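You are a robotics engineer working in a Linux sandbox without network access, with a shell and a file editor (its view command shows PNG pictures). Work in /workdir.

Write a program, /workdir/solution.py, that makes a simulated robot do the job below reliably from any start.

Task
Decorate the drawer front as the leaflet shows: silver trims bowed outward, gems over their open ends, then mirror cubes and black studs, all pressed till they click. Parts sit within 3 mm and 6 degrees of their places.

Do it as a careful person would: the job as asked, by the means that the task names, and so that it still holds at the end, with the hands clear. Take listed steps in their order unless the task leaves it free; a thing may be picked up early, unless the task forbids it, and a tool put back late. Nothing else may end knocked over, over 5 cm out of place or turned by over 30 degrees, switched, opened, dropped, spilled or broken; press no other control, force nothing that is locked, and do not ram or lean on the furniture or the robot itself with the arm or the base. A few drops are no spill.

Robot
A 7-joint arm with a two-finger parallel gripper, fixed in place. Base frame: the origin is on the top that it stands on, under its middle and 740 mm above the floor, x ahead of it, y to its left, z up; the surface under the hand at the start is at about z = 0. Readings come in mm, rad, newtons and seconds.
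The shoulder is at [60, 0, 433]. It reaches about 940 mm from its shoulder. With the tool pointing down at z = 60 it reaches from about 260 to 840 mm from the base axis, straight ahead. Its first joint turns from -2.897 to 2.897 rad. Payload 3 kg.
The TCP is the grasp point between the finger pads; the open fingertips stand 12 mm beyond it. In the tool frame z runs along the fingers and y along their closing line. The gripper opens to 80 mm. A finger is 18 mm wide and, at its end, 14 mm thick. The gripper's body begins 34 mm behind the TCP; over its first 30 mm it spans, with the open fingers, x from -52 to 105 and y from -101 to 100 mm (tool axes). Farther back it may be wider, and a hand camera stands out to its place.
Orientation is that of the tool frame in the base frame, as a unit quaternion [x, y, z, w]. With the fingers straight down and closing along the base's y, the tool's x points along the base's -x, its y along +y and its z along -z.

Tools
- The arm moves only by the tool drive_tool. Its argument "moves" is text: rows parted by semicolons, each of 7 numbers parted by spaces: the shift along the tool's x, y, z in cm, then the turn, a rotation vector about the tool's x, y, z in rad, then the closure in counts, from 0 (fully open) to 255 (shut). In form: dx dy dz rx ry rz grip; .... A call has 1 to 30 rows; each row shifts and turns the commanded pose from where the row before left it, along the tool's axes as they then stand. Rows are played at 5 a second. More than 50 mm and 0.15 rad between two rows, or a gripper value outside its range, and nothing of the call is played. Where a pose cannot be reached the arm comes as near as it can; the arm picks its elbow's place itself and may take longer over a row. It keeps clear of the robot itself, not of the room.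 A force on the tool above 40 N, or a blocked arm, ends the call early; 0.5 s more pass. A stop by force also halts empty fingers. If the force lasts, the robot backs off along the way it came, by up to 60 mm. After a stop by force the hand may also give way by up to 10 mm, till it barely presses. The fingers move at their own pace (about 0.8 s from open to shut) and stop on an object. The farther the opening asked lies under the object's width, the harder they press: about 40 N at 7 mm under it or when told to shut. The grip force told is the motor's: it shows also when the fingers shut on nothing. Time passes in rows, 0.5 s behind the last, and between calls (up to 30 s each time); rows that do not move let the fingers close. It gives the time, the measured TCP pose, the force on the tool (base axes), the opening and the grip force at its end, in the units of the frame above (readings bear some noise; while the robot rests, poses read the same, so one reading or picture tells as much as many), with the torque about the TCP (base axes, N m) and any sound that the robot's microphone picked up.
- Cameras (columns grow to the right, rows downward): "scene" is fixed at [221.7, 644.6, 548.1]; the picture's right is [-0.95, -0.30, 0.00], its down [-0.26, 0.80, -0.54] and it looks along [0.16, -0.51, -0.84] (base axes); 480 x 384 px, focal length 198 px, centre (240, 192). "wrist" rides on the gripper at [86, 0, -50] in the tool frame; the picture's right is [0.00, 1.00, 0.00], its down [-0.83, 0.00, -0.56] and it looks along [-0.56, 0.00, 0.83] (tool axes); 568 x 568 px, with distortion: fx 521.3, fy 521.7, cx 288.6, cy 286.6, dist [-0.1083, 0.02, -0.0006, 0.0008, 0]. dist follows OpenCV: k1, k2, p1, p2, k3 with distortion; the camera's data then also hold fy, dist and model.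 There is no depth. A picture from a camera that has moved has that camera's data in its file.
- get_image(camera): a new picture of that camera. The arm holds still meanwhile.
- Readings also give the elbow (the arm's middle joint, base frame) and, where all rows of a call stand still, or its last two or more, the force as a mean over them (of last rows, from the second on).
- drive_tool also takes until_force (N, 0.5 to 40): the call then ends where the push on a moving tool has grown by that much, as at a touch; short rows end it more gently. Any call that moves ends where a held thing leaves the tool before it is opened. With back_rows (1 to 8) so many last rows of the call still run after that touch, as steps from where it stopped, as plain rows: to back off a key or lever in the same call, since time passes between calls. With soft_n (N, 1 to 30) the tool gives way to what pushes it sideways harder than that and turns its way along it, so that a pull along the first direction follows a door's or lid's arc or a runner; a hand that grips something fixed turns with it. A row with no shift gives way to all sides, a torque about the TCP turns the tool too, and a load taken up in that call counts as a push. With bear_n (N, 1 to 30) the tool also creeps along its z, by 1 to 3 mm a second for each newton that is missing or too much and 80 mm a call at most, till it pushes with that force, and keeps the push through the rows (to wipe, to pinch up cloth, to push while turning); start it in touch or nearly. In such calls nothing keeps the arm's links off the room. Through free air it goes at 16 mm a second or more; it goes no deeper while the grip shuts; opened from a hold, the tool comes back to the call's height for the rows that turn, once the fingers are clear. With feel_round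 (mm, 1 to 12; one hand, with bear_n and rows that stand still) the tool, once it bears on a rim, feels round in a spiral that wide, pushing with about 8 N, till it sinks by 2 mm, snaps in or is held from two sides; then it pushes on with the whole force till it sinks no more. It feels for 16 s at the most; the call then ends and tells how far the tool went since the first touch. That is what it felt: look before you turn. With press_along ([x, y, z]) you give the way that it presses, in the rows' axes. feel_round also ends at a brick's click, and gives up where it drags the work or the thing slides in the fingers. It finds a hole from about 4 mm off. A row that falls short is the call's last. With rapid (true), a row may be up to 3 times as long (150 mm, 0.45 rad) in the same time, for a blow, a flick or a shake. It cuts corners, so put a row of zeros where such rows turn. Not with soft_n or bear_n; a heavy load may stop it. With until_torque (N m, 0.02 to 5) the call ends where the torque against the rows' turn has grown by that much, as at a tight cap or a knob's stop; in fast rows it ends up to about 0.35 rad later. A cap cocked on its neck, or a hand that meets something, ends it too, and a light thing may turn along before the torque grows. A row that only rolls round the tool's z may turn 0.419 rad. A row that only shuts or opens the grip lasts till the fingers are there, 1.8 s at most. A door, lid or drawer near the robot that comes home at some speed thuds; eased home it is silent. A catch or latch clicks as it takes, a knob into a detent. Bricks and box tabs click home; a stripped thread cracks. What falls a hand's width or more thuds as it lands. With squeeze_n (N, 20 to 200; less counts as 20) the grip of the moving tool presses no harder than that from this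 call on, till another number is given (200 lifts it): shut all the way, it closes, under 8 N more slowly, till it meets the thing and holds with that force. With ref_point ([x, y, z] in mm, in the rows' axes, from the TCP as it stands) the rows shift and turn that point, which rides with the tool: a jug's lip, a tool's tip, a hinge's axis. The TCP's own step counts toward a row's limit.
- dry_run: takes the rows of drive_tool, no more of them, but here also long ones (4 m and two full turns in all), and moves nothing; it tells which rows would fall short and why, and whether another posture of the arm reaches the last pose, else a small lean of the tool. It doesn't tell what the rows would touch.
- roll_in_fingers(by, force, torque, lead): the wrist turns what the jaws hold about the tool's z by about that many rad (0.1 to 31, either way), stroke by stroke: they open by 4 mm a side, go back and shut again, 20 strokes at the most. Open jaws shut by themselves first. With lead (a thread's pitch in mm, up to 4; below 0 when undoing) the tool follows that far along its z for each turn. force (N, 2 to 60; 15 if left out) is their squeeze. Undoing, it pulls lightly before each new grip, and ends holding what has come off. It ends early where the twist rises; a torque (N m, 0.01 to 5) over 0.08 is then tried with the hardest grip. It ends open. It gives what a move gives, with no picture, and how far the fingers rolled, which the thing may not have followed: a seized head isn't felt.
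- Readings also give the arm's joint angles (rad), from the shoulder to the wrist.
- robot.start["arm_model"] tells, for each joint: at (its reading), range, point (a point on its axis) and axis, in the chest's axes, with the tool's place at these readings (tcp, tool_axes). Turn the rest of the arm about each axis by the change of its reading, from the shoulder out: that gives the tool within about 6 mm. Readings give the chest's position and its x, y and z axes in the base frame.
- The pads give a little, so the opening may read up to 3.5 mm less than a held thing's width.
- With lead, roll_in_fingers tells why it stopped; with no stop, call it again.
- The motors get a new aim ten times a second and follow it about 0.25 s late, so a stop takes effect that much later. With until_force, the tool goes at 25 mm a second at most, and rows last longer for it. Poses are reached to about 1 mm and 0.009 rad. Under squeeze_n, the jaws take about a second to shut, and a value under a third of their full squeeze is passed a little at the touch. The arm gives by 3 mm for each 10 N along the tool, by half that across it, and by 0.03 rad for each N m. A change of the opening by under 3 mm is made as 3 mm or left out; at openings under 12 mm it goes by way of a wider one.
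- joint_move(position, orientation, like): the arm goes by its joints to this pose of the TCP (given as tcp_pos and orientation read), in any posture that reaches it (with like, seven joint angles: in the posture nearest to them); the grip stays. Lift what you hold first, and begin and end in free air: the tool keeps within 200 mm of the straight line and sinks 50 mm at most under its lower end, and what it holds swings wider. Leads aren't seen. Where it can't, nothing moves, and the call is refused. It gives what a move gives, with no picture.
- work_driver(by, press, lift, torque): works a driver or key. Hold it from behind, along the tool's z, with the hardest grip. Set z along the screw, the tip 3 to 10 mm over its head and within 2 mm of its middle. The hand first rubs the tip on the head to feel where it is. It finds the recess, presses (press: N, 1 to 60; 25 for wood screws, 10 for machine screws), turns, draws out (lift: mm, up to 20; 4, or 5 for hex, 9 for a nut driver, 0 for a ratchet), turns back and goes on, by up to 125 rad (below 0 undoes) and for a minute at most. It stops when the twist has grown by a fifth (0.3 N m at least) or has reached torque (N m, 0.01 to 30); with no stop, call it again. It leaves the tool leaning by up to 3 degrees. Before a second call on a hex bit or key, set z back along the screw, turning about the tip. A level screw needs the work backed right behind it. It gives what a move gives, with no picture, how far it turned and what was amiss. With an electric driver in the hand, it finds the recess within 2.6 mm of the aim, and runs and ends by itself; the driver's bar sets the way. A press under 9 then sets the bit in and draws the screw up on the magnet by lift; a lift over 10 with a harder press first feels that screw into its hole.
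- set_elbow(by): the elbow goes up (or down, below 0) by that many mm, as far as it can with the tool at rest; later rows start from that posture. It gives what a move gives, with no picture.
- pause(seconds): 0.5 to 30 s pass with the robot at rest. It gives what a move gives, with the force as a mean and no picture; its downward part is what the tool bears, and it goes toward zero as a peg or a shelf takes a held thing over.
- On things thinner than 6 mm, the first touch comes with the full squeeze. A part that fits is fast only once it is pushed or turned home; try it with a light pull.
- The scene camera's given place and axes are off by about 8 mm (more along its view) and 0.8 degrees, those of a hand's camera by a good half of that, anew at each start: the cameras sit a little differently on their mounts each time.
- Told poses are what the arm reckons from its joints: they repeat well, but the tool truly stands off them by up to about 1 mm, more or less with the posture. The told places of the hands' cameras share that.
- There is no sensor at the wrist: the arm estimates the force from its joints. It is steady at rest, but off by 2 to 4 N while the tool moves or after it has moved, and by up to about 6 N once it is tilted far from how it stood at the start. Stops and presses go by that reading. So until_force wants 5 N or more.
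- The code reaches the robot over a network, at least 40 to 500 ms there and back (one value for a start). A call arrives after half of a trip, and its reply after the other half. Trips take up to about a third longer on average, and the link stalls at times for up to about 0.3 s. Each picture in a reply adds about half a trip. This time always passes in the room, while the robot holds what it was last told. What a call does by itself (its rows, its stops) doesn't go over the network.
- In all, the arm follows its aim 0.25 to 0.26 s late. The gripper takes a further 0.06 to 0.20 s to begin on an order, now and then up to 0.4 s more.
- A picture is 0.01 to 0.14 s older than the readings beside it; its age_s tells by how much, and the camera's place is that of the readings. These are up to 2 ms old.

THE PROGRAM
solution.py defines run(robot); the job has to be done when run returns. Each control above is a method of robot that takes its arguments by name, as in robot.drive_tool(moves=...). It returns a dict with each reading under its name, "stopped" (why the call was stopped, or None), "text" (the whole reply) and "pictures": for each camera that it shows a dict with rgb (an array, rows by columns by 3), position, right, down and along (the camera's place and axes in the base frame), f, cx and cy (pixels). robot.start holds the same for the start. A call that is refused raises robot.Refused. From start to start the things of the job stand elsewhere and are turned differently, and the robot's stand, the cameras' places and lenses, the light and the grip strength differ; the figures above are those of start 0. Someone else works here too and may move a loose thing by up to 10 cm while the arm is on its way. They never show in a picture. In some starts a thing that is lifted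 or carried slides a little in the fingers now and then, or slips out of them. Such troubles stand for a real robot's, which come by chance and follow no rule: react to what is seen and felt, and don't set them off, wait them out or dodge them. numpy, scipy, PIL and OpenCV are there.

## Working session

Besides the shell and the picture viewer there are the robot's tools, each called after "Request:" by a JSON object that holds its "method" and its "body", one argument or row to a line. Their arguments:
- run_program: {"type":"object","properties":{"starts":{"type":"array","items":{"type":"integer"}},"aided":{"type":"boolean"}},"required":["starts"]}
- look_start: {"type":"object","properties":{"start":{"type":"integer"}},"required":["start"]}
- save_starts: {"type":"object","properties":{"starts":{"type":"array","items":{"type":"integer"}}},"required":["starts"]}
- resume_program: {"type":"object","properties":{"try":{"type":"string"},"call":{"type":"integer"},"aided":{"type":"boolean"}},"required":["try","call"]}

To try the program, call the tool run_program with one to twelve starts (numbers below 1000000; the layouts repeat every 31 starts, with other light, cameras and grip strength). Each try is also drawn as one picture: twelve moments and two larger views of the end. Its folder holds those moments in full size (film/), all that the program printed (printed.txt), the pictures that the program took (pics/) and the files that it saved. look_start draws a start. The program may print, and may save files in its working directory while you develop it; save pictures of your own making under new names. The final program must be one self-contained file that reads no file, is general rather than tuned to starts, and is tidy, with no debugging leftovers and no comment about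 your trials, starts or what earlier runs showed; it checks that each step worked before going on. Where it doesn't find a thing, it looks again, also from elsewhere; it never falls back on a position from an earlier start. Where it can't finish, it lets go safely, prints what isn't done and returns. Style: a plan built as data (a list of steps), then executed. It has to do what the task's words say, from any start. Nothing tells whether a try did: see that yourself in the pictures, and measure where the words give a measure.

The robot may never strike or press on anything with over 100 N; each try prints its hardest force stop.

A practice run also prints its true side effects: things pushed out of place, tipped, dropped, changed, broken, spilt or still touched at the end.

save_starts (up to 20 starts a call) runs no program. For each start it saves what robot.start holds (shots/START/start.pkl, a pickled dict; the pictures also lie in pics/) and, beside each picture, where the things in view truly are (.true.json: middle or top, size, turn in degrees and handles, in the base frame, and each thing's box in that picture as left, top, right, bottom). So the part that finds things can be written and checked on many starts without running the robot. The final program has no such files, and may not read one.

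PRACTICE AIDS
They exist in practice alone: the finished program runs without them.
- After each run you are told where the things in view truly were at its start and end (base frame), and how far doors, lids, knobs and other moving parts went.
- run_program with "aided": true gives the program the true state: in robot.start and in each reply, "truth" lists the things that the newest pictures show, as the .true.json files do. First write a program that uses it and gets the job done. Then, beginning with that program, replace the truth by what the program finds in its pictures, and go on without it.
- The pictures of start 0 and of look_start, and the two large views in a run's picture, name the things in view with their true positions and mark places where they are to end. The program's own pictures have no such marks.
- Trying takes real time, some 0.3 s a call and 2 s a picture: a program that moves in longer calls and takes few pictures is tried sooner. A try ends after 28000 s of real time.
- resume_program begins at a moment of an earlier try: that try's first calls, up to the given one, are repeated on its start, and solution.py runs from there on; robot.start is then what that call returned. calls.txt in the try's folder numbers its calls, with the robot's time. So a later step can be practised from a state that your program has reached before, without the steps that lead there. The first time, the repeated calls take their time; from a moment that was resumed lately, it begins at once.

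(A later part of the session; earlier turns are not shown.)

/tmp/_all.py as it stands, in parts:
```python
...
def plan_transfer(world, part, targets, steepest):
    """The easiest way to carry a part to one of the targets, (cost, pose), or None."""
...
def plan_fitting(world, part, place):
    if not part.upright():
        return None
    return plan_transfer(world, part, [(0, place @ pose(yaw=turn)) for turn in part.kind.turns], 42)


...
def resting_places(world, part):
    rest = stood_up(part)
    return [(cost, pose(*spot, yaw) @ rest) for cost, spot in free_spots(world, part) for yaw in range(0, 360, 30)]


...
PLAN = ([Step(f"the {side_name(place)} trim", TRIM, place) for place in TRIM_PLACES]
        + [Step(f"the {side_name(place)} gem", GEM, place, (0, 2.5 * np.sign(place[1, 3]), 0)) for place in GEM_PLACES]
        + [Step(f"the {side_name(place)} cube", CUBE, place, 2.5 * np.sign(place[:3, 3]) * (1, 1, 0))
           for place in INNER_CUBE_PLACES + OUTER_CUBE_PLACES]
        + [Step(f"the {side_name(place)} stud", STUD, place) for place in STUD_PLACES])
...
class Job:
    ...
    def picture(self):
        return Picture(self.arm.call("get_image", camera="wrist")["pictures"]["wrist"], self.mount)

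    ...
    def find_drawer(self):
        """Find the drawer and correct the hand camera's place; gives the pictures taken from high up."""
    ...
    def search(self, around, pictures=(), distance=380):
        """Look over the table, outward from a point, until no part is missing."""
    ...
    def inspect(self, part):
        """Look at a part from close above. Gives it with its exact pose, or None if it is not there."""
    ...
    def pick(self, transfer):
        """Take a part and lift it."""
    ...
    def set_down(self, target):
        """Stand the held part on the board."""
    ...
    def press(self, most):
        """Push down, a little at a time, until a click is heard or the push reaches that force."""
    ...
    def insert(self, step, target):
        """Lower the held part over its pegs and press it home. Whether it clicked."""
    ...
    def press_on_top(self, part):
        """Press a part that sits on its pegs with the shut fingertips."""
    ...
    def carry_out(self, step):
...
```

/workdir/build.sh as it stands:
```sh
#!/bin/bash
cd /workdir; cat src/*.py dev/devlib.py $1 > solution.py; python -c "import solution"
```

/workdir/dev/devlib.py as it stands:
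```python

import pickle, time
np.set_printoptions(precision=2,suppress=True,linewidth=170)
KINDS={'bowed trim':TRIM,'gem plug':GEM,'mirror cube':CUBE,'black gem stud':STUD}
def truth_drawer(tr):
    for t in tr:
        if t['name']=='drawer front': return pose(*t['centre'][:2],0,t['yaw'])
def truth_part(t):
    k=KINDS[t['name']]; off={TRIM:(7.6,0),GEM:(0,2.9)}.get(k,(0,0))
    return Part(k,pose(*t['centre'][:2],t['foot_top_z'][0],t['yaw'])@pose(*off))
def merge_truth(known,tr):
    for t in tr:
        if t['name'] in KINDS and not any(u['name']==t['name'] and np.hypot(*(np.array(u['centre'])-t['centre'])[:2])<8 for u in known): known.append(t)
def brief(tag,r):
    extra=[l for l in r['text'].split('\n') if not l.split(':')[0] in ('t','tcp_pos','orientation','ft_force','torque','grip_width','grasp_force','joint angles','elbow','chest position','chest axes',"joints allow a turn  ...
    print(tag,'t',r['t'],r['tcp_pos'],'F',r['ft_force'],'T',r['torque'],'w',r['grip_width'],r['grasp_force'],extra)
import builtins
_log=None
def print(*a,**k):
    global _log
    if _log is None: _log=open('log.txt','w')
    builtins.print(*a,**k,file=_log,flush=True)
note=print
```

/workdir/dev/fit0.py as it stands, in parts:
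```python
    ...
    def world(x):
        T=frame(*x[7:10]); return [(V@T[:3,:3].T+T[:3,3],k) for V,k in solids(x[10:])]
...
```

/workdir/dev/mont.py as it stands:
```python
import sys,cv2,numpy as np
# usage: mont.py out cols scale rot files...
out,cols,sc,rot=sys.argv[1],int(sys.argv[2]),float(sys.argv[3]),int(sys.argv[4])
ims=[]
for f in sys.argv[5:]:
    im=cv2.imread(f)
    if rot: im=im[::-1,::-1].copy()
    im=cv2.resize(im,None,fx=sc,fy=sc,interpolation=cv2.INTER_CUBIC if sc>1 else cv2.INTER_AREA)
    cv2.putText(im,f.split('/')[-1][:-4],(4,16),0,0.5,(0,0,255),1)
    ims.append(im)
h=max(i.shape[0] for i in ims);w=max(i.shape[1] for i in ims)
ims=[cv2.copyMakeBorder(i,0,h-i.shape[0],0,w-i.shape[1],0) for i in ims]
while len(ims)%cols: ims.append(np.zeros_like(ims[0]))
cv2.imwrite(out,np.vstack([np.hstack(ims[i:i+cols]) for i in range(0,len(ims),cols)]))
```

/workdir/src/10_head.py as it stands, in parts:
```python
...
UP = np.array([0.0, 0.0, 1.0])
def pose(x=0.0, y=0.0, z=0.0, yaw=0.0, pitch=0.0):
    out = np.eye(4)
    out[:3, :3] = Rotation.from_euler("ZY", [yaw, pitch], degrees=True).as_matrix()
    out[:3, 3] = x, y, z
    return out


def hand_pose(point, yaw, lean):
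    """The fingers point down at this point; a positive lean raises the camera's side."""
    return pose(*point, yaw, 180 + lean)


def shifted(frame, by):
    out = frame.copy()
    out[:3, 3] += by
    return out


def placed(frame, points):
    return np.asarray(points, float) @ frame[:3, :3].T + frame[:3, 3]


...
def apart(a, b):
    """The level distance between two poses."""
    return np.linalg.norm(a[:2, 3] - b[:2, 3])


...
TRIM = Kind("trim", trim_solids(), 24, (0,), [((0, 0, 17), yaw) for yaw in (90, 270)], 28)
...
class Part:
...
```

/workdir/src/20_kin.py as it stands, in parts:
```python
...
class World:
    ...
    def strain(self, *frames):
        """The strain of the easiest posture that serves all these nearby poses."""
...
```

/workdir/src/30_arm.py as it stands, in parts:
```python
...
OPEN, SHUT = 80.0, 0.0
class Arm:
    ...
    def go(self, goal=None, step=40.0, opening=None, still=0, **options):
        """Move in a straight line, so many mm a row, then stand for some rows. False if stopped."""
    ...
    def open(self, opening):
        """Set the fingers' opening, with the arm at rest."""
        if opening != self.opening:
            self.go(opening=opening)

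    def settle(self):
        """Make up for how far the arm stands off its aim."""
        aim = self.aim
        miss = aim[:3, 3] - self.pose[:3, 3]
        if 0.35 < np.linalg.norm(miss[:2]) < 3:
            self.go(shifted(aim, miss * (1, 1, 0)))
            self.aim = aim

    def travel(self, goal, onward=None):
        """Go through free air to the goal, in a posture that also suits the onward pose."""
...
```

```bash
cd /workdir; cut -c1-330 runs/015_start7/log.txt | grep -v '  press'; grep heard runs/015_start7/log.txt
```

```text
top 36 0.4 t 174.9 [225.5, 467.6, 62.4] F [1.1, -1.1, 0.9] T [0.15, 0.28, 0.19] w 0.0 22.3 ["stopped in row 16: the force on the tool changed by as much as was asked; the commanded pose now lies on the row's line, as far along as the tool got"]
hard t 185.6 [225.9, 468.9, 62.6] F [-0.4, -0.3, 1.4] T [0.12, 0.01, 0.04] w 0.0 0.0 ['stops so far: 1, the hardest at 46 N', 'stopped in row 2: the force on the tool passed its limit at 46 N (the readings are from after the stop); the commanded pose is now the measured one']
up t 186.7 [226.0, 466.9, 75.7] F [2.1, -1.1, -1.3] T [0.23, 0.21, -0.04] w 0.0 0.1 ['stops so far: 1, the hardest at 46 N']
top -36 0.4 t 193.9 [296.7, 466.9, 62.4] F [-0.3, -1.5, 1.6] T [0.15, -0.03, 0.17] w 0.0 0.2 ['stops so far: 1, the hardest at 46 N', "stopped in row 17: the force on the tool changed by as much as was asked; the commanded pose now lies on the row's line, as far along as the tool got"]
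hard t 205.8 [297.7, 468.2, 62.6] F [0.3, -1.5, 1.4] T [0.22, 0.08, 0.07] w 0.0 0.0 ['stops so far: 2, the hardest at 47 N', 'stopped in row 2: the force on the tool passed its limit at 47 N (the readings are from after the stop); the commanded pose is now the measured one']
up t 207.0 [295.9, 466.8, 76.0] F [0.8, -0.6, -3.2] T [0.19, 0.21, -0.02] w 0.0 0.0 ['stops so far: 2, the hardest at 47 N']
top 0 0.3 t 213.3 [260.2, 474.9, 62.3] F [0.4, -0.1, 1.4] T [-0.02, 0.06, 0.16] w 0.0 0.1 ['stops so far: 2, the hardest at 47 N', "stopped in row 15: the force on the tool changed by as much as was asked; the commanded pose now lies on the row's line, as far along as the tool got"]
hard t 223.7 [261.0, 475.9, 62.2] F [-0.1, -2.6, 9.0] T [0.05, 0.09, 0.12] w 0.0 0.0 ['stops so far: 3, the hardest at 47 N', 'stopped in row 2: the force on the tool passed its limit at 43 N (the readings are from after the stop); the commanded pose is now the measured one']
up t 224.8 [259.8, 473.7, 76.9] F [0.7, 0.8, -2.2] T [-0.04, 0.28, -0.05] w 0.0 0.0 ['stops so far: 3, the hardest at 47 N']
[([264.0, 470.0, 38.0], 88.0, 0), ([261.0, 297.0, 24.0], -90.0, 0)]
shut t 230.6 [260.4, 474.7, 42.8] F [0.8, -1.3, 1.3] T [0.34, 0.04, 0.16] w 27.9 28.3 ['mean force: [0.92, -1.71, 0.92]', 'stops so far: 3, the hardest at 47 N']
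pull t 232.9 [260.5, 474.3, 49.9] F [2.2, -1.2, -1.4] T [0.23, 0.32, -0.06] w 27.9 27.7 ['stops so far: 3, the hardest at 47 N']
[([264.0, 468.0, 45.0], 88.0, 1), ([261.0, 296.0, 24.0], -90.0, 0)]
```

```bash
cd /workdir; cat > dev/e1.py <<'E'
def run(robot):
    job=Job(robot); arm=job.arm
    job.search(np.zeros(3), job.find_drawer())
    D=job.world.drawer
    trims=sorted((p for p in job.world.loose if p.kind is TRIM),key=lambda p:-apart(p.pose,D@PLAN[0].place))
    for step,known in zip(PLAN[:2],trims):
        known=min((p for p in job.world.loose if p.kind is TRIM),key=lambda p:apart(p.pose,known.pose))
        part=job.inspect(known)
        tr=plan_fitting(job.world,part,D@step.place)
        if tr is None:
            tr=plan_transfer(job.world, part, resting_places(job.world, part), 66); job.pick(tr); job.set_down(tr.target)
            part=job.inspect(job.world.loose[-1]); tr=plan_fitting(job.world,part,D@step.place)
        job.pick(tr); job.insert(step,tr.target)
    for step in PLAN[2:4]: job.carry_out(step)
    part=job.world.fitted[0]
    for yaw in (0,180):
        h=hand_pose(placed(part.pose,(0,0,24+60)),yaw,0)
        if np.isfinite(job.world.strain(h)): break
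    arm.travel(h); job.press_on_top(part)
    arm.open(44); h=shifted(h,(17-84)*UP); arm.go(h,step=6); arm.open(SHUT); brief('shut',arm.reply)
    arm.go(shifted(h,8*UP),step=1,until_force=8); brief('pull',arm.reply)
    arm.go(h,step=1,until_force=8)
    arm.open(36); arm.go(shifted(arm.aim,60*UP),step=12); job.picture()
E
./build.sh dev/e1.py
```

```text
(no output)
```

Request:
{"method": "run_program", "body": {
  "starts": [1],
  "aided": true
}}

```text
start 1: the program ran to its end; ended at 276 s after 164 calls; force stops 0; side effects: none; picture: runs/016_start1/film.png
truly, at the start (base frame, mm): bowed trim middle [234.0, 695.0, 22.0], turned -94.0 degrees; bowed trim middle [236.0, 95.0, 22.0], turned -86.0 degrees; gem plug middle [406.0, 417.0, 25.0], turned -124.0 degrees; gem plug middle [398.0, 768.0, 25.0], turned -177.0 degrees; gem plug middle [354.0, 34.0, 25.0], turned -62.0 degrees; gem plug middle [446.0, 71.0, 25.0], turned -42.0 degrees; mirror cube middle [399.0, 579.0, 22.0], turned -178.0 degrees; mirror cube middle [404.0, 475.0, 22.0], turned 110.0 degrees; mirror cube middle [410.0, 280.0, 22.0], turned -88.0 degrees; mirror cube middle [410.0, 205.0, 22.0], turned -83.0 degrees; black gem stud middle [227.0, 801.0, 19.0], turned -93.0 degrees; black gem stud middle [225.0, 10.0, 19.0], turned -90.0 degrees; leaflet middle [577.0, 395.0, 133.0], turned -90.0 degrees; green project board middle [305.0, 395.0, 13.0], turned -90.0 degrees; drawer front middle [260.0, 395.0, 24.0], turned -90.0 degrees
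truly, at the end (base frame, mm): bowed trim middle [261.0, 222.0, 38.0], turned -89.0 degrees; bowed trim middle [258.0, 567.0, 38.0], turned 91.0 degrees; gem plug middle [98.0, 203.0, 13.0], turned 153.0 degrees; gem plug middle [398.0, 768.0, 25.0], turned -177.0 degrees; gem plug middle [321.0, 231.0, 41.0], turned -90.0 degrees; gem plug middle [446.0, 71.0, 25.0], turned -42.0 degrees; mirror cube middle [399.0, 579.0, 22.0], turned -178.0 degrees; mirror cube middle [404.0, 475.0, 22.0], turned 110.0 degrees; mirror cube middle [410.0, 280.0, 22.0], turned -88.0 degrees; mirror cube middle [410.0, 205.0, 22.0], turned -83.0 degrees; black gem stud middle [227.0, 801.0, 19.0], turned -93.0 degrees; drawer front middle [260.0, 394.0, 24.0], turned -90.0 degrees; green project board middle [305.0, 395.0, 13.0], turned -90.0 degrees; leaflet middle [577.0, 395.0, 133.0], turned -90.0 degrees
```

```bash
cd /workdir; cut -c1-170 runs/016_start1/log.txt; cat runs/016_start1/printed.txt
```

```text
calibrated (array([ 3.4 , -2.89,  0.03, -2.55, -2.88,  1.65,  0.56, -0.4 , -0.53]), np.float64(0.4669024790332065), 958) [259.11 394.6 ] -89.96951453704834 [1.04 0.98 0.9
search [('gem', array([360.,  97.,  10.]), np.True_), ('stud', array([385., -35.,  10.]), np.True_), ('gem', array([322., 189.,  10.]), np.True_), ('cube', array([115., 1
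inspect trim 0 0.7 [233.08 686.43  10.  ] -94.2
pick trim grasp [233.08 686.43  27.  ] yaw 176 z [-0.  0. -1.] open 44 cost 0.89
shut t 53.9 [233.1, 686.5, 27.2] F [1.4, -0.2, -0.4] T [-0.04, 0.19, 0.22] w 27.7 32.6 ['mean force: [1.12, -0.18, -0.28]']
over [ 0.28 -0.17 15.  ] t 63.5 [259.5, 215.0, 58.2] F [0.3, 0.9, 1.3] T [-0.28, 0.07, 0.12] w 27.7 33.4 []
down [ 0.48  0.53 -0.2 ] t 67.6 [259.7, 215.7, 43.0] F [0.3, -1.5, 2.6] T [0.12, -0.04, 0.12] w 27.7 33.4 ["stopped in row 17: the force on the tool changed by as much as
  press -0.3 t 69.0 [259.8, 215.7, 42.9] F [-2.8, -8.0, 32.5] T [-0.12, 0.19, 0.07] w 27.7 32.9 ['mean force: [0.37, -2.48, 9.03]']
top 0.2 t 78.8 [259.3, 215.1, 62.3] F [-1.3, -0.3, 0.8] T [-0.09, -0.18, 0.15] w 0.0 25.8 ["stopped in row 16: the force on the tool changed by as much as was asked; the 
  press 0.1 t 80.1 [259.3, 215.1, 62.2] F [-2.0, -1.1, 6.9] T [-0.14, -0.14, 0.14] w 0.0 25.9 ['mean force: [-1.92, -1.07, 6.98]']
  press -0.0 t 81.5 [259.4, 215.1, 62.1] F [-2.9, -2.5, 16.4] T [-0.18, -0.13, 0.15] w 0.0 26.1 ['mean force: [-2.89, -2.58, 16.44]']
  press -0.0 t 82.9 [259.4, 215.2, 62.1] F [-3.4, -3.6, 22.7] T [-0.18, -0.13, 0.18] w 0.0 25.2 ['mean force: [-3.49, -3.58, 22.82]']
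  press -0.1 t 84.2 [259.5, 215.3, 62.0] F [-4.1, -4.5, 28.9] T [-0.2, -0.13, 0.16] w 0.0 26.1 ['mean force: [-4.04, -4.52, 29.03]']
  press -0.1 t 85.6 [259.6, 215.4, 62.0] F [-4.6, -5.4, 35.4] T [-0.22, -0.11, 0.16] w 0.0 25.8 ['mean force: [-4.57, -5.5, 35.35]']
RESULT the right trim NO CLICK
inspect trim 0 0.68 [235.17  86.46  10.  ] -86.3
pick trim grasp [235.17  86.46  27.  ] yaw 184 z [-0.17 -0.01 -0.98] open 44 cost 2.29
shut t 103.0 [235.4, 86.4, 26.2] F [1.0, 0.6, 1.5] T [-0.13, 0.03, 0.19] w 27.7 32.9 ['mean force: [1.0, 0.64, 1.47]']
REFUSED it found no way there; nothing moved [-0.    0.44  0.01  2.88 -1.7   0.01 -1.5 ] [array([ 0.71,  0.47, -0.07,  2.49, -0.77,  0.26, -0.17]), array([ 1.49,  0.77, -
over [-0.19 -0.27 14.  ] t 119.8 [258.6, 573.8, 56.2] F [-0.6, -0.7, 0.9] T [0.12, 0.05, 0.13] w 27.7 32.9 []
down [-0.09  0.13  0.1 ] t 123.8 [258.7, 574.2, 42.3] F [-0.1, -0.2, 2.5] T [0.11, -0.04, 0.18] w 27.7 33.5 ["stopped in row 17: the force on the tool changed by as much 
  press 0.1 t 125.2 [258.7, 574.2, 42.3] F [0.2, 0.3, 5.9] T [0.07, -0.02, 0.21] w 27.7 32.7 ['mean force: [0.24, 0.28, 5.91]']
  press 0.2 t 126.5 [258.7, 575.5, 42.4] F [1.0, -1.4, 11.2] T [-0.11, 0.07, 0.08] w 27.7 32.9 ['mean force: [-0.53, -2.2, 11.66]']
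  press 0.2 t 127.9 [258.7, 575.6, 42.4] F [-0.5, -2.6, 16.3] T [-0.15, -0.18, 0.21] w 27.7 32.7 ['mean force: [-0.75, -2.33, 15.66]']
  press 0.2 t 129.3 [258.7, 575.7, 42.4] F [-1.3, -5.9, 23.3] T [-0.19, -0.11, 0.14] w 27.7 32.8 ['mean force: [-1.61, -5.7, 22.48]']
  press 0.2 t 130.6 [258.8, 575.8, 42.4] F [-2.8, -8.3, 27.5] T [-0.23, -0.07, 0.19] w 27.7 32.9 ['mean force: [-2.29, -8.1, 27.47]']
  press 0.1 t 131.8 [258.8, 575.9, 42.3] F [-2.3, -9.2, 30.1] T [-0.23, -0.1, 0.14] w 27.7 33.2 ['mean force: [-2.54, -9.15, 29.72]']
top 0.3 t 142.6 [257.6, 573.9, 63.8] F [-0.4, -1.3, 2.3] T [0.09, 0.09, 0.12] w 0.0 26.0 ["stopped in row 17: the force on the tool changed by as much as was asked; the c
  press 0.2 t 143.9 [257.8, 573.6, 63.7] F [-1.8, -2.1, 6.0] T [0.16, -0.03, 0.03] w 0.0 26.3 ['mean force: [-1.16, -2.28, 6.13]']
  press 0.0 t 145.3 [257.9, 574.2, 63.5] F [-0.3, -4.1, 12.4] T [0.06, 0.07, 0.06] w 0.0 25.7 ['mean force: [-0.39, -4.23, 12.47]']
  press 0.0 t 146.7 [258.0, 574.3, 63.5] F [-0.8, -6.2, 17.2] T [0.03, 0.1, 0.07] w 0.0 26.0 ['mean force: [-0.91, -6.25, 17.27]']
  press -0.2 t 148.0 [258.1, 574.5, 63.3] F [-1.6, -8.4, 21.8] T [-0.03, 0.13, 0.07] w 0.0 25.9 ['mean force: [-1.49, -8.53, 21.94]']
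  press -0.3 t 149.4 [258.2, 574.6, 63.2] F [-2.3, -11.8, 28.9] T [-0.05, 0.21, 0.09] w 0.0 25.8 ['mean force: [-2.32, -11.88, 28.86]']
  press -0.4 t 150.8 [258.2, 574.7, 63.1] F [-1.8, -10.4, 30.2] T [-0.05, 0.2, 0.07] w 0.0 26.1 ['mean force: [-1.72, -10.37, 30.2]']
  press -0.4 t 152.1 [258.2, 574.9, 63.1] F [-2.3, -12.4, 34.7] T [-0.08, 0.23, 0.07] w 0.0 25.7 ['mean force: [-2.26, -12.48, 34.8]']
RESULT the left trim NO CLICK
inspect gem 1 0.81 [356.54  34.38  10.  ] -61.7
pick gem grasp [361.73  37.18  35.5 ] yaw 208 z [-0.15 -0.08 -0.98] open 56 cost 0.71
shut t 171.1 [361.8, 37.2, 34.9] F [0.5, -2.1, 1.4] T [0.31, -0.02, 0.06] w 38.6 32.9 ['mean force: [0.43, -2.05, 1.34]']
over [ 0.53  0.14 14.5 ] t 179.3 [330.1, 231.9, 65.4] F [-0.2, -1.1, -0.2] T [0.05, 0.06, -0.01] w 38.6 33.0 []
down [0.23 0.84 1.3 ] t 183.1 [329.8, 232.6, 52.2] F [-0.6, 2.2, 1.8] T [0.13, -0.18, 0.0] w 38.6 33.2 ["stopped in row 16: the force on the tool changed by as much as wa
  press 1.0 t 184.4 [329.9, 232.6, 51.9] F [-1.5, 1.6, 6.8] T [0.1, -0.17, 0.02] w 38.6 33.1 ['mean force: [-1.45, 1.61, 6.85]']
  press 0.0 t 185.8 [330.0, 232.7, 50.9] F [-2.9, 1.2, 12.0] T [-0.01, -0.11, 0.03] w 38.6 32.9 ['mean force: [-3.11, 1.16, 12.13]', 'heard: snap']
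RESULT the far right gem clicked
inspect gem 1 0.81 [407.25 414.51  10.  ] -3.8
pick gem grasp [401.96 411.9   35.5 ] yaw 26 z [ 0.16  0.08 -0.98] open 56 cost 1.60
shut t 204.3 [402.3, 412.1, 35.1] F [-0.9, -0.6, 0.4] T [0.07, -0.02, 0.07] w 38.9 32.9 ['mean force: [-0.9, -0.59, 0.32]']
over [-0.11  0.25 14.1 ] t 214.0 [200.2, 232.1, 65.2] F [1.8, 1.0, -0.6] T [-0.28, 0.13, 0.04] w 38.9 33.0 []
down [-0.51  0.25 12.  ] t 215.6 [199.8, 232.1, 63.1] F [0.1, -0.2, 2.2] T [-0.05, 0.09, 0.01] w 38.9 33.2 ["stopped in row 5: the force on the tool changed by as much as
  press 12.0 t 216.9 [199.9, 232.1, 63.1] F [-0.4, -0.6, 7.7] T [-0.07, 0.11, 0.03] w 38.9 33.0 ['mean force: [-0.57, -0.64, 7.61]']
  press 11.8 t 218.3 [200.3, 232.3, 62.9] F [-0.8, -1.2, 16.7] T [-0.12, 0.13, 0.02] w 38.9 33.0 ['mean force: [-0.93, -1.66, 17.61]']
  press 11.1 t 219.7 [201.3, 232.7, 62.2] F [1.3, -1.2, 22.8] T [-0.06, 0.09, 0.04] w 38.6 33.0 ['mean force: [1.39, -1.24, 22.77]']
  press 10.7 t 221.1 [202.1, 233.6, 61.8] F [2.4, -0.8, 27.1] T [-0.22, -0.01, 0.12] w 38.6 32.4 ['mean force: [2.25, -0.75, 26.21]']
  press 9.6 t 222.2 [202.5, 233.8, 60.7] F [2.9, 0.5, 26.4] T [-0.18, 0.03, 0.17] w 38.6 32.9 ['mean force: [2.79, 0.41, 26.47]']
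  press 8.6 t 223.6 [203.9, 234.5, 59.7] F [3.5, 2.8, 29.4] T [-0.12, -0.06, 0.1] w 38.6 32.6 ['mean force: [3.81, 3.32, 27.57]']
top -3.5 t 233.8 [195.8, 231.6, 66.9] F [0.3, 0.1, 0.9] T [0.0, 0.0, 0.09] w 0.0 23.4 []
  press -5.7 t 235.1 [195.4, 231.5, 64.7] F [0.3, 0.0, 1.6] T [-0.02, -0.05, 0.04] w 0.0 22.5 ['mean force: [0.31, 0.09, 1.57]']
  press -7.7 t 236.5 [195.6, 231.5, 62.7] F [-0.8, -0.1, 1.2] T [-0.07, -0.19, 0.09] w 0.0 22.8 ['mean force: [-0.77, -0.04, 1.15]']
  press -10.5 t 238.1 [195.8, 231.8, 59.9] F [-0.4, -0.6, 0.5] T [0.02, -0.02, 0.08] w 0.0 22.6 ['mean force: [-0.33, -0.6, 0.68]']
  press -13.1 t 239.4 [195.6, 231.6, 57.3] F [0.6, 0.0, 0.6] T [-0.07, 0.11, 0.2] w 0.0 22.9 ['mean force: [0.58, -0.06, 0.5]']
  press -15.3 t 240.8 [195.8, 231.7, 55.1] F [0.1, -1.1, 1.0] T [-0.03, -0.02, 0.2] w 0.0 22.8 ['mean force: [0.16, -0.98, 0.93]']
  press -17.4 t 242.2 [195.8, 231.5, 53.0] F [-0.4, -1.7, 1.5] T [0.07, -0.14, 0.15] w 0.0 22.8 ['mean force: [-0.45, -1.68, 1.5]']
  press -19.5 t 243.6 [195.8, 231.5, 50.9] F [-0.6, -0.6, 3.5] T [-0.12, -0.08, 0.07] w 0.0 22.7 ['mean force: [-0.49, -0.99, 4.49]']
RESULT the near right gem NO CLICK
top 0.2 t 255.0 [258.9, 215.4, 62.2] F [0.5, 1.9, 1.8] T [-0.34, -0.04, 0.04] w 0.0 22.4 ["stopped in row 16: the force on the tool changed by as much as was asked; the c
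  press 0.1 t 256.4 [259.0, 215.5, 62.1] F [-0.3, 1.2, 8.0] T [-0.32, -0.04, 0.05] w 0.0 22.7 ['mean force: [-0.35, 1.16, 7.93]']
  press 0.0 t 257.8 [259.0, 215.5, 62.0] F [-1.8, 0.1, 17.6] T [-0.37, 0.0, 0.05] w 0.0 22.4 ['mean force: [-1.91, -0.06, 17.66]']
  press 0.0 t 259.1 [259.1, 215.6, 62.0] F [-2.7, -0.8, 23.7] T [-0.36, 0.01, 0.07] w 0.0 23.0 ['mean force: [-2.74, -0.74, 23.83]']
  press 0.0 t 260.5 [259.2, 215.6, 62.0] F [-3.5, -1.5, 30.1] T [-0.38, 0.01, 0.06] w 0.0 22.3 ['mean force: [-3.6, -1.49, 30.15]']
  press -0.1 t 261.9 [259.3, 215.7, 61.9] F [-4.4, -2.2, 36.5] T [-0.4, 0.03, 0.07] w 0.0 22.7 ['mean force: [-4.47, -2.21, 36.59]']
shut t 268.8 [259.8, 215.2, 43.7] F [-0.1, 0.0, 2.3] T [-0.09, -0.04, 0.12] w 27.7 32.8 ['mean force: [0.15, 0.35, 2.17]']
pull t 270.9 [259.3, 215.3, 50.0] F [-0.3, 0.5, -3.5] T [-0.17, 0.16, -0.02] w 27.7 33.0 []
```

```bash
cd /workdir; cat > dev/e1.py <<'E'
def run(robot):
    job=Job(robot); arm=job.arm; arm.opening=SHUT
    job.world.drawer=D=pose(260.69,294.6,0,-90.01)
    home=arm.pose.copy(); home[:3,3]=[260.7,474.1,43.0]
    job.ref=43.0
    C=D@pose(-89.4,0,0); A=D@pose(-179.4,0,0)
    arm.go(shifted(home,16*UP),step=2)
    for turn in (0.7,-0.4,1.8):
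      for s in np.arange(-1.5,2.6,0.5):
        h=C@pose(yaw=np.degrees(s/90))@np.linalg.inv(C)@A@pose(yaw=turn)@np.linalg.inv(A)@home
        arm.go(shifted(arm.pose,5*UP),step=2)
        arm.go(shifted(h,4*UP),step=1.5)
        arm.settle()
        arm.go(shifted(h,-2*UP),step=0.7,until_force=6)
        z=arm.pose[2,3]-43; p=arm.pose[:2,3].copy()
        arm.go(shifted(arm.pose,-8*UP),step=2,still=2)
        print(turn,s,'touch %.1f'%z,p,'F',arm.force,'z %.1f'%(arm.pose[2,3]-43),arm.clicks,[(t['centre'],t['yaw']) for t in arm.reply.get('truth',[]) if 'trim' in t['name'] or 'drawer' in t['name']])
        if arm.clicks: return
      job.picture()
    arm.go(shifted(arm.pose,0*UP));arm.open(36); arm.go(shifted(arm.aim,60*UP),step=12); job.picture()
E
./build.sh dev/e1.py
```

```text
(no output)
```

Request:
{"method": "resume_program", "body": {
  "try": "013_start7",
  "call": 69,
  "aided": true
}}

```text
start 7: the program ran to its end; ended at 374 s after 137 calls; force stops 0; side effects: none; picture: runs/017_start7/film.png
truly, at the start (base frame, mm): bowed trim middle [234.0, 595.0, 22.0], turned -94.0 degrees; bowed trim middle [236.0, -5.0, 22.0], turned -86.0 degrees; gem plug middle [394.0, 296.0, 25.0], turned -140.0 degrees; gem plug middle [335.0, 715.0, 25.0], turned -2.0 degrees; gem plug middle [398.0, -9.0, 25.0], turned -146.0 degrees; gem plug middle [371.0, -112.0, 25.0], turned -111.0 degrees; mirror cube middle [416.0, 529.0, 22.0], turned 152.0 degrees; mirror cube middle [414.0, 357.0, 22.0], turned 43.0 degrees; mirror cube middle [429.0, 162.0, 22.0], turned 140.0 degrees; mirror cube middle [410.0, 105.0, 22.0], turned -83.0 degrees; black gem stud middle [251.0, 664.0, 19.0], turned 39.0 degrees; drawer front middle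 [260.0, 295.0, 24.0], turned -90.0 degrees; green project board middle [305.0, 295.0, 13.0], turned -90.0 degrees; leaflet middle [577.0, 295.0, 133.0], turned -90.0 degrees
truly, at the end (base frame, mm): bowed trim middle [259.0, 468.0, 38.0], turned 92.0 degrees; gem plug middle [335.0, 715.0, 25.0], turned -2.0 degrees; mirror cube middle [416.0, 529.0, 22.0], turned 152.0 degrees; black gem stud middle [251.0, 664.0, 19.0], turned 39.0 degrees; drawer front middle [261.0, 295.0, 24.0], turned -90.0 degrees; green project board middle [305.0, 295.0, 13.0], turned -90.0 degrees; leaflet middle [577.0, 295.0, 133.0], turned -90.0 degrees
```

```bash
cd /workdir; cut -c1-200 runs/017_start7/log.txt
```

```text
0.7 -1.5 touch 0.2 [262.5 474.8] F [-3.3 -5.  20.4] z 0.0 0 [([264.0, 468.0, 38.0], 89.0), ([260.0, 295.0, 24.0], -90.0)]
0.7 -1.0 touch 0.2 [261.5 473.8] F [-2.2 -4.6 19.5] z 0.0 0 [([263.0, 467.0, 38.0], 89.0), ([261.0, 294.0, 24.0], -90.0)]
0.7 -0.5 touch 0.0 [261.8 474.3] F [ 0.  -7.6 21. ] z -0.1 0 [([263.0, 467.0, 38.0], 90.0), ([261.0, 294.0, 24.0], -90.0)]
0.7 0.0 touch 0.2 [260.9 474.3] F [-3.5 -8.  22.1] z 0.1 0 [([263.0, 468.0, 38.0], 90.0), ([261.0, 294.0, 24.0], -90.0)]
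0.7 0.5 touch 0.1 [260.6 473.8] F [ 0.2 -6.8 19.6] z -0.1 0 [([262.0, 468.0, 38.0], 90.0), ([261.0, 294.0, 24.0], -90.0)]
0.7 1.0 touch 0.3 [260.4 474.5] F [-1.8 -6.6 20.3] z 0.0 0 [([262.0, 468.0, 38.0], 90.0), ([261.0, 295.0, 24.0], -90.0)]
0.7 1.5 touch 0.4 [259.1 474.2] F [-2.6 -8.8 21.9] z 0.0 0 [([261.0, 468.0, 38.0], 90.0), ([261.0, 295.0, 24.0], -90.0)]
0.7 2.0 touch -0.1 [258.7 474.5] F [-2.2 -5.3 21.2] z -0.2 0 [([260.0, 468.0, 38.0], 91.0), ([261.0, 295.0, 24.0], -90.0)]
0.7 2.5 touch 0.2 [258.1 474.1] F [-2.  -5.2 19.5] z 0.0 0 [([260.0, 468.0, 38.0], 91.0), ([261.0, 295.0, 24.0], -90.0)]
-0.4 -1.5 touch 0.2 [262.1 474.2] F [-2.  -6.5 19.9] z -0.1 0 [([263.0, 468.0, 38.0], 87.0), ([261.0, 295.0, 24.0], -90.0)]
-0.4 -1.0 touch -0.1 [261.3 474.7] F [ 0.  -8.6 19.6] z -0.1 0 [([263.0, 468.0, 38.0], 88.0), ([261.0, 295.0, 24.0], -90.0)]
-0.4 -0.5 touch 0.5 [260.4 474.5] F [-1.9 -4.3 16.3] z 0.1 0 [([262.0, 468.0, 38.0], 88.0), ([261.0, 295.0, 24.0], -90.0)]
-0.4 0.0 touch 0.1 [260.7 474.1] F [-1.5 -4.7 20.7] z -0.1 0 [([262.0, 468.0, 38.0], 88.0), ([261.0, 294.0, 24.0], -90.0)]
-0.4 0.5 touch 0.0 [260.1 474.4] F [-2.7 -8.1 20.4] z -0.1 0 [([261.0, 468.0, 38.0], 89.0), ([261.0, 294.0, 24.0], -90.0)]
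-0.4 1.0 touch -0.1 [260.2 474.2] F [-1. -6. 19.] z -0.2 0 [([262.0, 468.0, 38.0], 89.0), ([261.0, 295.0, 24.0], -90.0)]
-0.4 1.5 touch -0.3 [259.3 474.2] F [ 0.2 -7.2 20.1] z -0.4 0 [([261.0, 468.0, 38.0], 89.0), ([261.0, 295.0, 24.0], -90.0)]
-0.4 2.0 touch -0.1 [258.2 474.2] F [-1.1 -6.3 20.5] z -0.2 0 [([260.0, 468.0, 38.0], 90.0), ([261.0, 295.0, 24.0], -90.0)]
-0.4 2.5 touch -0.2 [258.1 474. ] F [-0.9 -7.5 20.8] z -0.5 0 [([260.0, 468.0, 38.0], 90.0), ([261.0, 295.0, 24.0], -90.0)]
1.8 -1.5 touch -0.1 [262.6 474.4] F [-3.9 -4.9 19.4] z -0.3 0 [([264.0, 468.0, 38.0], 89.0), ([261.0, 295.0, 24.0], -90.0)]
1.8 -1.0 touch 0.2 [261.3 474.2] F [-3.2 -4.8 16.6] z -0.2 0 [([263.0, 468.0, 38.0], 90.0), ([261.0, 295.0, 24.0], -90.0)]
1.8 -0.5 touch 0.2 [260.6 474. ] F [-2.9 -3.7 18.6] z -0.1 0 [([262.0, 468.0, 38.0], 90.0), ([261.0, 295.0, 24.0], -90.0)]
1.8 0.0 touch 0.0 [260.6 473.8] F [-0.8 -6.8 21.1] z -0.3 0 [([262.0, 467.0, 38.0], 90.0), ([261.0, 294.0, 24.0], -90.0)]
1.8 0.5 touch 0.3 [260.1 473.8] F [-2.1 -6.8 17.6] z -0.1 0 [([262.0, 467.0, 38.0], 90.0), ([261.0, 294.0, 24.0], -90.0)]
1.8 1.0 touch -0.2 [259.5 474.1] F [-2.2 -9.  23.1] z -0.3 0 [([261.0, 467.0, 38.0], 91.0), ([261.0, 294.0, 24.0], -90.0)]
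1.8 1.5 touch -0.2 [258.7 474. ] F [-3.  -9.5 20.1] z -0.3 0 [([260.0, 468.0, 38.0], 91.0), ([261.0, 294.0, 24.0], -90.0)]
1.8 2.0 touch -0.4 [258.7 474. ] F [ -1.3 -10.4  22.3] z -0.5 0 [([260.0, 468.0, 38.0], 91.0), ([261.0, 295.0, 24.0], -90.0)]
1.8 2.5 touch -0.3 [257.5 474.2] F [-2.2 -8.  21.6] z -0.5 0 [([259.0, 468.0, 38.0], 92.0), ([261.0, 295.0, 24.0], -90.0)]
```

```bash
cd /workdir; cat > dev/e1.py <<'E'
def run(robot):
    job=Job(robot); arm=job.arm; arm.opening=SHUT
    job.world.drawer=D=pose(260.69,294.6,0,-90.01)
    home=arm.pose.copy(); home[:3,3]=[260.7,474.1,43.0]
    job.ref=43.0
    C=D@pose(-89.4,0,0); A=D@pose(-179.4,0,0)
    for turn in (0.2,):
      for s in (1.5,2,1,2.5,0.5,3,0):
        h=C@pose(yaw=np.degrees(s/90))@np.linalg.inv(C)@A@pose(yaw=turn)@np.linalg.inv(A)@home
        arm.go(shifted(arm.pose,30*UP),step=3)
        arm.go(shifted(h,28*UP),step=1.5)
        arm.go(shifted(h,14*UP),step=2)
        arm.settle()
        arm.go(shifted(h,-2*UP),step=0.6,until_force=6)
        z=arm.pose[2,3]-43; p=arm.pose[:2,3].copy()
        job.press(33)
        job.picture()
        print(turn,s,'touch %.1f'%z,p,'F',arm.force,'z %.1f'%(arm.pose[2,3]-43),arm.clicks)
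        arm.go(arm.pose)
        print([(t['centre'],t['yaw']) for t in arm.reply.get('truth',[]) if 'trim' in t['name'] or 'drawer' in t['name']])
        if arm.clicks: return
    arm.go(shifted(arm.pose,0*UP));arm.open(36); arm.go(shifted(arm.aim,60*UP),step=12); job.picture()
E
./build.sh dev/e1.py
```

```text
(no output)
```

Request:
{"method": "resume_program", "body": {
  "try": "013_start7",
  "call": 69,
  "aided": true
}}

```text
start 7: the program ran to its end; ended at 314 s after 98 calls; force stops 0; side effects: none; picture: runs/018_start7/film.png
truly, at the start (base frame, mm): bowed trim middle [234.0, 595.0, 22.0], turned -94.0 degrees; bowed trim middle [236.0, -5.0, 22.0], turned -86.0 degrees; gem plug middle [394.0, 296.0, 25.0], turned -140.0 degrees; gem plug middle [335.0, 715.0, 25.0], turned -2.0 degrees; gem plug middle [398.0, -9.0, 25.0], turned -146.0 degrees; gem plug middle [371.0, -112.0, 25.0], turned -111.0 degrees; mirror cube middle [416.0, 529.0, 22.0], turned 152.0 degrees; mirror cube middle [414.0, 357.0, 22.0], turned 43.0 degrees; mirror cube middle [429.0, 162.0, 22.0], turned 140.0 degrees; mirror cube middle [410.0, 105.0, 22.0], turned -83.0 degrees; black gem stud middle [251.0, 664.0, 19.0], turned 39.0 degrees; drawer front middle [260.0, 295.0, 24.0], turned -90.0 degrees; green project board middle [305.0, 295.0, 13.0], turned -90.0 degrees; leaflet middle [577.0, 295.0, 133.0], turned -90.0 degrees
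truly, at the end (base frame, mm): bowed trim middle [263.0, 469.0, 38.0], turned 89.0 degrees; gem plug middle [335.0, 715.0, 25.0], turned -2.0 degrees; mirror cube middle [416.0, 529.0, 22.0], turned 152.0 degrees; black gem stud middle [251.0, 664.0, 19.0], turned 39.0 degrees; drawer front middle [261.0, 296.0, 24.0], turned -90.0 degrees; green project board middle [305.0, 295.0, 13.0], turned -90.0 degrees; leaflet middle [577.0, 295.0, 133.0], turned -90.0 degrees
```

```bash
cd /workdir; cut -c1-200 runs/018_start7/log.txt | grep -v '  press'
```

```text
0.2 1.5 touch 0.1 [258.6 474.2] F [-1.8 -8.9 32.1] z -0.2 0
[([262.0, 468.0, 38.0], 90.0), ([260.0, 295.0, 24.0], -90.0)]
0.2 2 touch -0.3 [259.1 474.5] F [-1.1 -9.7 32.3] z -0.5 0
[([260.0, 468.0, 38.0], 90.0), ([261.0, 296.0, 24.0], -90.0)]
0.2 1 touch 7.4 [259.6 474.6] F [-2.2 -6.8 30.5] z -0.6 0
[([261.0, 468.0, 39.0], 89.0), ([261.0, 295.0, 24.0], -90.0)]
0.2 2.5 touch -0.3 [257.8 474.9] F [-2.4 -9.9 32.1] z -0.8 0
[([260.0, 469.0, 39.0], 91.0), ([261.0, 296.0, 24.0], -90.0)]
0.2 0.5 touch -0.2 [260.7 474.5] F [-2.3 -6.2 30.5] z -0.7 0
[([263.0, 468.0, 39.0], 89.0), ([261.0, 296.0, 24.0], -90.0)]
0.2 3 touch -0.1 [256.9 474.9] F [-2.7 -9.5 31.6] z -0.9 0
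[([258.0, 469.0, 40.0], 91.0), ([261.0, 296.0, 24.0], -90.0)]
0.2 0 touch 0.4 [260.6 474.7] F [-3.5 -8.2 31.1] z -1.0 0
[([263.0, 469.0, 41.0], 89.0), ([261.0, 296.0, 24.0], -90.0)]
```

```bash
cd /workdir; tail -3 runs/013_start7/calls.txt; cat > dev/e1.py <<'E'
def run(robot):
    job=Job(robot); arm=job.arm; arm.opening=27
    job.world.drawer=D=pose(260.69,294.6,0,-90.01)
    job.world.fitted=[Part(s.kind,D@s.place) for s in PLAN]
    seen=[]
    call=arm.call
    def spy(c,**a):
        r=call(c,**a)
        for l in r['text'].splitlines():
            if 'heard' in l or 'sound' in l: print('SOUND',l)
        return r
    arm.call=spy
    for part in job.world.fitted[1::-1]:
        for yaw in (0,180):
            h=hand_pose(placed(part.pose,(0,0,24+60)),yaw,0)
            if np.isfinite(job.world.strain(h)): break
        arm.travel(h); job.press_on_top(part)
        arm.open(44); h=shifted(h,(17-84)*UP); arm.go(h,step=6); arm.open(SHUT); brief('shut',arm.reply)
        arm.go(shifted(h,4*UP),step=0.5,until_force=6); brief('pull',arm.reply)
        job.picture(); arm.go()
        print(arm.reply.get('truth'))
        arm.go(h,step=1,until_force=8)
        arm.open(36); arm.go(shifted(arm.aim,60*UP),step=12); job.picture()
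E
./build.sh dev/e1.py
```

```text
318 570.1 s drive_tool
319 572.1 s drive_tool
320 572.3 s get_image
```

Request:
{"method": "resume_program", "body": {
  "try": "013_start7",
  "call": 320,
  "aided": true
}}

```text
start 7: the program ran to its end; ended at 644 s after 41 calls; force stops 0; side effects: none; picture: runs/019_start7/film.png
truly, at the start (base frame, mm): bowed trim middle [234.0, 595.0, 22.0], turned -94.0 degrees; bowed trim middle [236.0, -5.0, 22.0], turned -86.0 degrees; gem plug middle [394.0, 296.0, 25.0], turned -140.0 degrees; gem plug middle [335.0, 715.0, 25.0], turned -2.0 degrees; gem plug middle [398.0, -9.0, 25.0], turned -146.0 degrees; gem plug middle [371.0, -112.0, 25.0], turned -111.0 degrees; mirror cube middle [416.0, 529.0, 22.0], turned 152.0 degrees; mirror cube middle [414.0, 357.0, 22.0], turned 43.0 degrees; mirror cube middle [429.0, 162.0, 22.0], turned 140.0 degrees; mirror cube middle [410.0, 105.0, 22.0], turned -83.0 degrees; black gem stud middle [251.0, 664.0, 19.0], turned 39.0 degrees; drawer front middle [260.0, 295.0, 24.0], turned -90.0 degrees; green project board middle [305.0, 295.0, 13.0], turned -90.0 degrees; leaflet middle [577.0, 295.0, 133.0], turned -90.0 degrees
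truly, at the end (base frame, mm): bowed trim middle [261.0, 467.0, 38.0], turned 89.0 degrees; bowed trim middle [259.0, 122.0, 38.0], turned -91.0 degrees; gem plug middle [193.0, 132.0, 41.0], turned -90.0 degrees; gem plug middle [325.0, 455.0, 41.0], turned 30.0 degrees; gem plug middle [321.0, 132.0, 41.0], turned -90.0 degrees; gem plug middle [192.0, 458.0, 41.0], turned -90.0 degrees; mirror cube middle [234.0, 295.0, 38.0], turned 180.0 degrees; mirror cube middle [260.0, 282.0, 38.0], turned 0.0 degrees; mirror cube middle [260.0, 307.0, 38.0], turned 90.0 degrees; mirror cube middle [285.0, 295.0, 38.0], turned -90.0 degrees; black gem stud middle [260.0, 375.0, 35.0], turned 38.0 degrees; black gem stud middle [260.0, 215.0, 35.0], turned -11.0 degrees; drawer front middle [260.0, 295.0, 24.0], turned -90.0 degrees; green project board middle [305.0, 295.0, 13.0], turned -90.0 degrees; leaflet middle [591.0, 285.0, 133.0], turned -88.0 degrees
```

```bash
cd /workdir; cut -c1-900 runs/019_start7/log.txt
```

```text
top 0.0 t 584.5 [260.6, 474.4, 62.0] F [1.0, -1.9, 2.7] T [0.2, 0.12, 0.19] w 0.0 21.9 ["stopped in row 16: the force on the tool changed by as much as was asked; the commanded pose now lies on the row's line, as far along as the tool got"]
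  press -0.1 t 586.0 [260.6, 474.5, 61.9] F [0.5, -3.8, 7.6] T [0.19, 0.14, 0.19] w 0.0 21.8 ['mean force: [0.42, -3.76, 7.59]']
  press -0.1 t 587.6 [260.7, 474.6, 61.9] F [-0.9, -6.5, 15.5] T [0.12, 0.15, 0.21] w 0.0 22.2 ['mean force: [-0.86, -6.73, 15.31]']
  press -0.2 t 589.2 [260.8, 474.7, 61.8] F [-1.6, -8.8, 20.6] T [0.12, 0.15, 0.21] w 0.0 21.7 ['mean force: [-1.66, -8.71, 20.58]']
  press -0.2 t 590.7 [261.0, 474.9, 61.8] F [-2.3, -10.3, 25.6] T [0.07, 0.18, 0.22] w 0.0 22.2 ['mean force: [-2.43, -10.6, 25.62]']
  press 0.0 t 592.3 [261.1, 475.0, 62.0] F [-2.2, -11.5, 32.2] T [0.04, 0.16, 0.21] w 0.0 22.2 ['mean force: [-2.11, -11.68, 32.38]']
  press 0.0 t 593.7 [261.2, 475.2, 62.0] F [-2.4, -12.5, 35.0] T [0.05, 0.18, 0.21] w 0.0 21.8 ['mean force: [-2.46, -12.55, 35.04]']
shut t 601.1 [260.8, 473.9, 44.3] F [2.1, -0.3, 1.1] T [0.17, 0.2, 0.37] w 27.9 28.5 ['mean force: [1.75, -0.96, 0.99]']
pull t 603.8 [260.7, 473.7, 44.9] F [-0.1, -0.1, -2.8] T [0.11, -0.06, 0.24] w 27.9 28.4 ["stopped in row 8: the force on the tool changed by as much as was asked; the commanded pose now lies on the row's line, as far along as the tool got"]
[{'name': 'bowed trim', 'centre': [261.0, 467.0, 39.0], 'size': [42.0, 100.0, 24.0], 'yaw': 89.0, 'tilt': 0, 'foot_top_z': [27.0, 51.0]}, {'name': 'gem plug', 'centre': [325.0, 455.0, 41.0], 'size': [40.0, 38.0, 31.0], 'yaw': 30.0, 'tilt': 0, 'foot_top_z': [26.0, 57.0]}, {'name': 'gem plug', 'centre': [321.0, 132.0, 41.0], 'size': [40.0, 38.0, 31.0], 'yaw': -90.0, 'tilt': 0, 'foot_top_z': [26.0, 57.0]}, {'name': 'gem plug', 'centre': [192.0, 458.0, 41.0], 'size': [40.0, 38.0, 31.0], 'yaw': -90.0, 'tilt': 0, 'foot_top_z': [26.0, 57.0]}, {'name': 'mirror cube', 'centre': [234.0, 295.0, 38.0], 'size': [24.0, 24.0, 24.0], 'yaw': 180.0, 'tilt':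 0, 'foot_top_z': [26.0, 51.0]}, {'name': 'black gem stud', 'centre': [260.0, 375.0, 35.0], 'size': [20.0, 20.0, 18.0], 'yaw': 38.0, 'tilt': 0, 'foot_top_z': [26.0, 44.0]}, {'name': 'drawer front', 'centre': [260.0, 295.0, 24.0], 'size': [450.0, 161.0, 
top 0.3 t 620.9 [260.1, 115.5, 62.3] F [1.0, -1.2, 0.6] T [0.17, 0.13, 0.19] w 0.0 22.1 ["stopped in row 16: the force on the tool changed by as much as was asked; the commanded pose now lies on the row's line, as far along as the tool got"]
  press 0.3 t 622.4 [260.1, 115.5, 62.3] F [1.0, -0.9, 6.7] T [0.17, 0.16, 0.17] w 0.0 22.1 ['mean force: [0.88, -0.73, 6.83]']
  press 0.2 t 624.0 [260.1, 115.5, 62.2] F [0.1, -0.1, 16.8] T [0.16, 0.17, 0.19] w 0.0 21.1 ['mean force: [0.06, -0.18, 16.66]']
  press 0.2 t 625.6 [260.2, 115.4, 62.2] F [-0.6, 0.2, 23.3] T [0.17, 0.16, 0.19] w 0.0 21.8 ['mean force: [-0.45, 0.25, 23.32]']
  press 0.1 t 627.1 [260.3, 115.4, 62.1] F [-1.2, 0.5, 29.6] T [0.18, 0.18, 0.2] w 0.0 21.9 ['mean force: [-1.04, 0.62, 29.76]']
  press 0.1 t 628.7 [260.3, 115.3, 62.1] F [-1.7, 0.9, 36.4] T [0.18, 0.2, 0.2] w 0.0 22.3 ['mean force: [-1.68, 0.99, 36.33]']
shut t 636.2 [261.1, 115.5, 43.5] F [0.1, -1.6, 1.8] T [0.19, -0.09, 0.28] w 27.9 27.5 ['mean force: [0.01, -1.74, 1.62]']
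pull t 637.7 [260.7, 115.4, 44.3] F [0.2, -2.0, 0.2] T [0.22, -0.05, 0.23] w 27.9 27.9 ["stopped in row 4: the force on the tool changed by as much as was asked; the commanded pose now lies on the row's line, as far along as the tool got"]
[{'name': 'bowed trim', 'centre': [261.0, 467.0, 38.0], 'size': [42.0, 100.0, 24.0], 'yaw': 89.0, 'tilt': 0, 'foot_top_z': [26.0, 50.0]}, {'name': 'bowed trim', 'centre': [260.0, 122.0, 39.0], 'size': [42.0, 100.0, 24.0], 'yaw': -90.0, 'tilt': 0, 'foot_top_z': [27.0, 51.0]}, {'name': 'gem plug', 'centre': [193.0, 132.0, 41.0], 'size': [40.0, 38.0, 31.0], 'yaw': -90.0, 'tilt': 0, 'foot_top_z': [26.0, 57.0]}, {'name': 'gem plug', 'centre': [325.0, 455.0, 41.0], 'size': [40.0, 38.0, 31.0], 'yaw': 30.0, 'tilt': 0, 'foot_top_z': [26.0, 57.0]}, {'name': 'gem plug', 'centre': [321.0, 132.0, 41.0], 'size': [40.0, 38.0, 31.0], 'yaw': -90.0, 'tilt': 0, 'foot_top_z': [26.0, 57.0]}, {'name': 'mirror cube', 'centre': [234.0, 295.0, 38.0], 'size': [24.0, 24.0, 24.0], 'yaw': 180.0, 'tilt': 0, 'foot_top_z': [26.0, 51.0]}, {'name': 'black gem stud', 'centre': [260.0, 375.0, 35.0], 'size': [20.0, 20.0, 18
```

```bash
cd /workdir; python dev/mont.py dev/a.png 4 0.68 0 runs/013_start7/pics/{125,150,178,205,230,254,277,302,326,351,166,220}_wrist.png
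```

```text
(no output)
```

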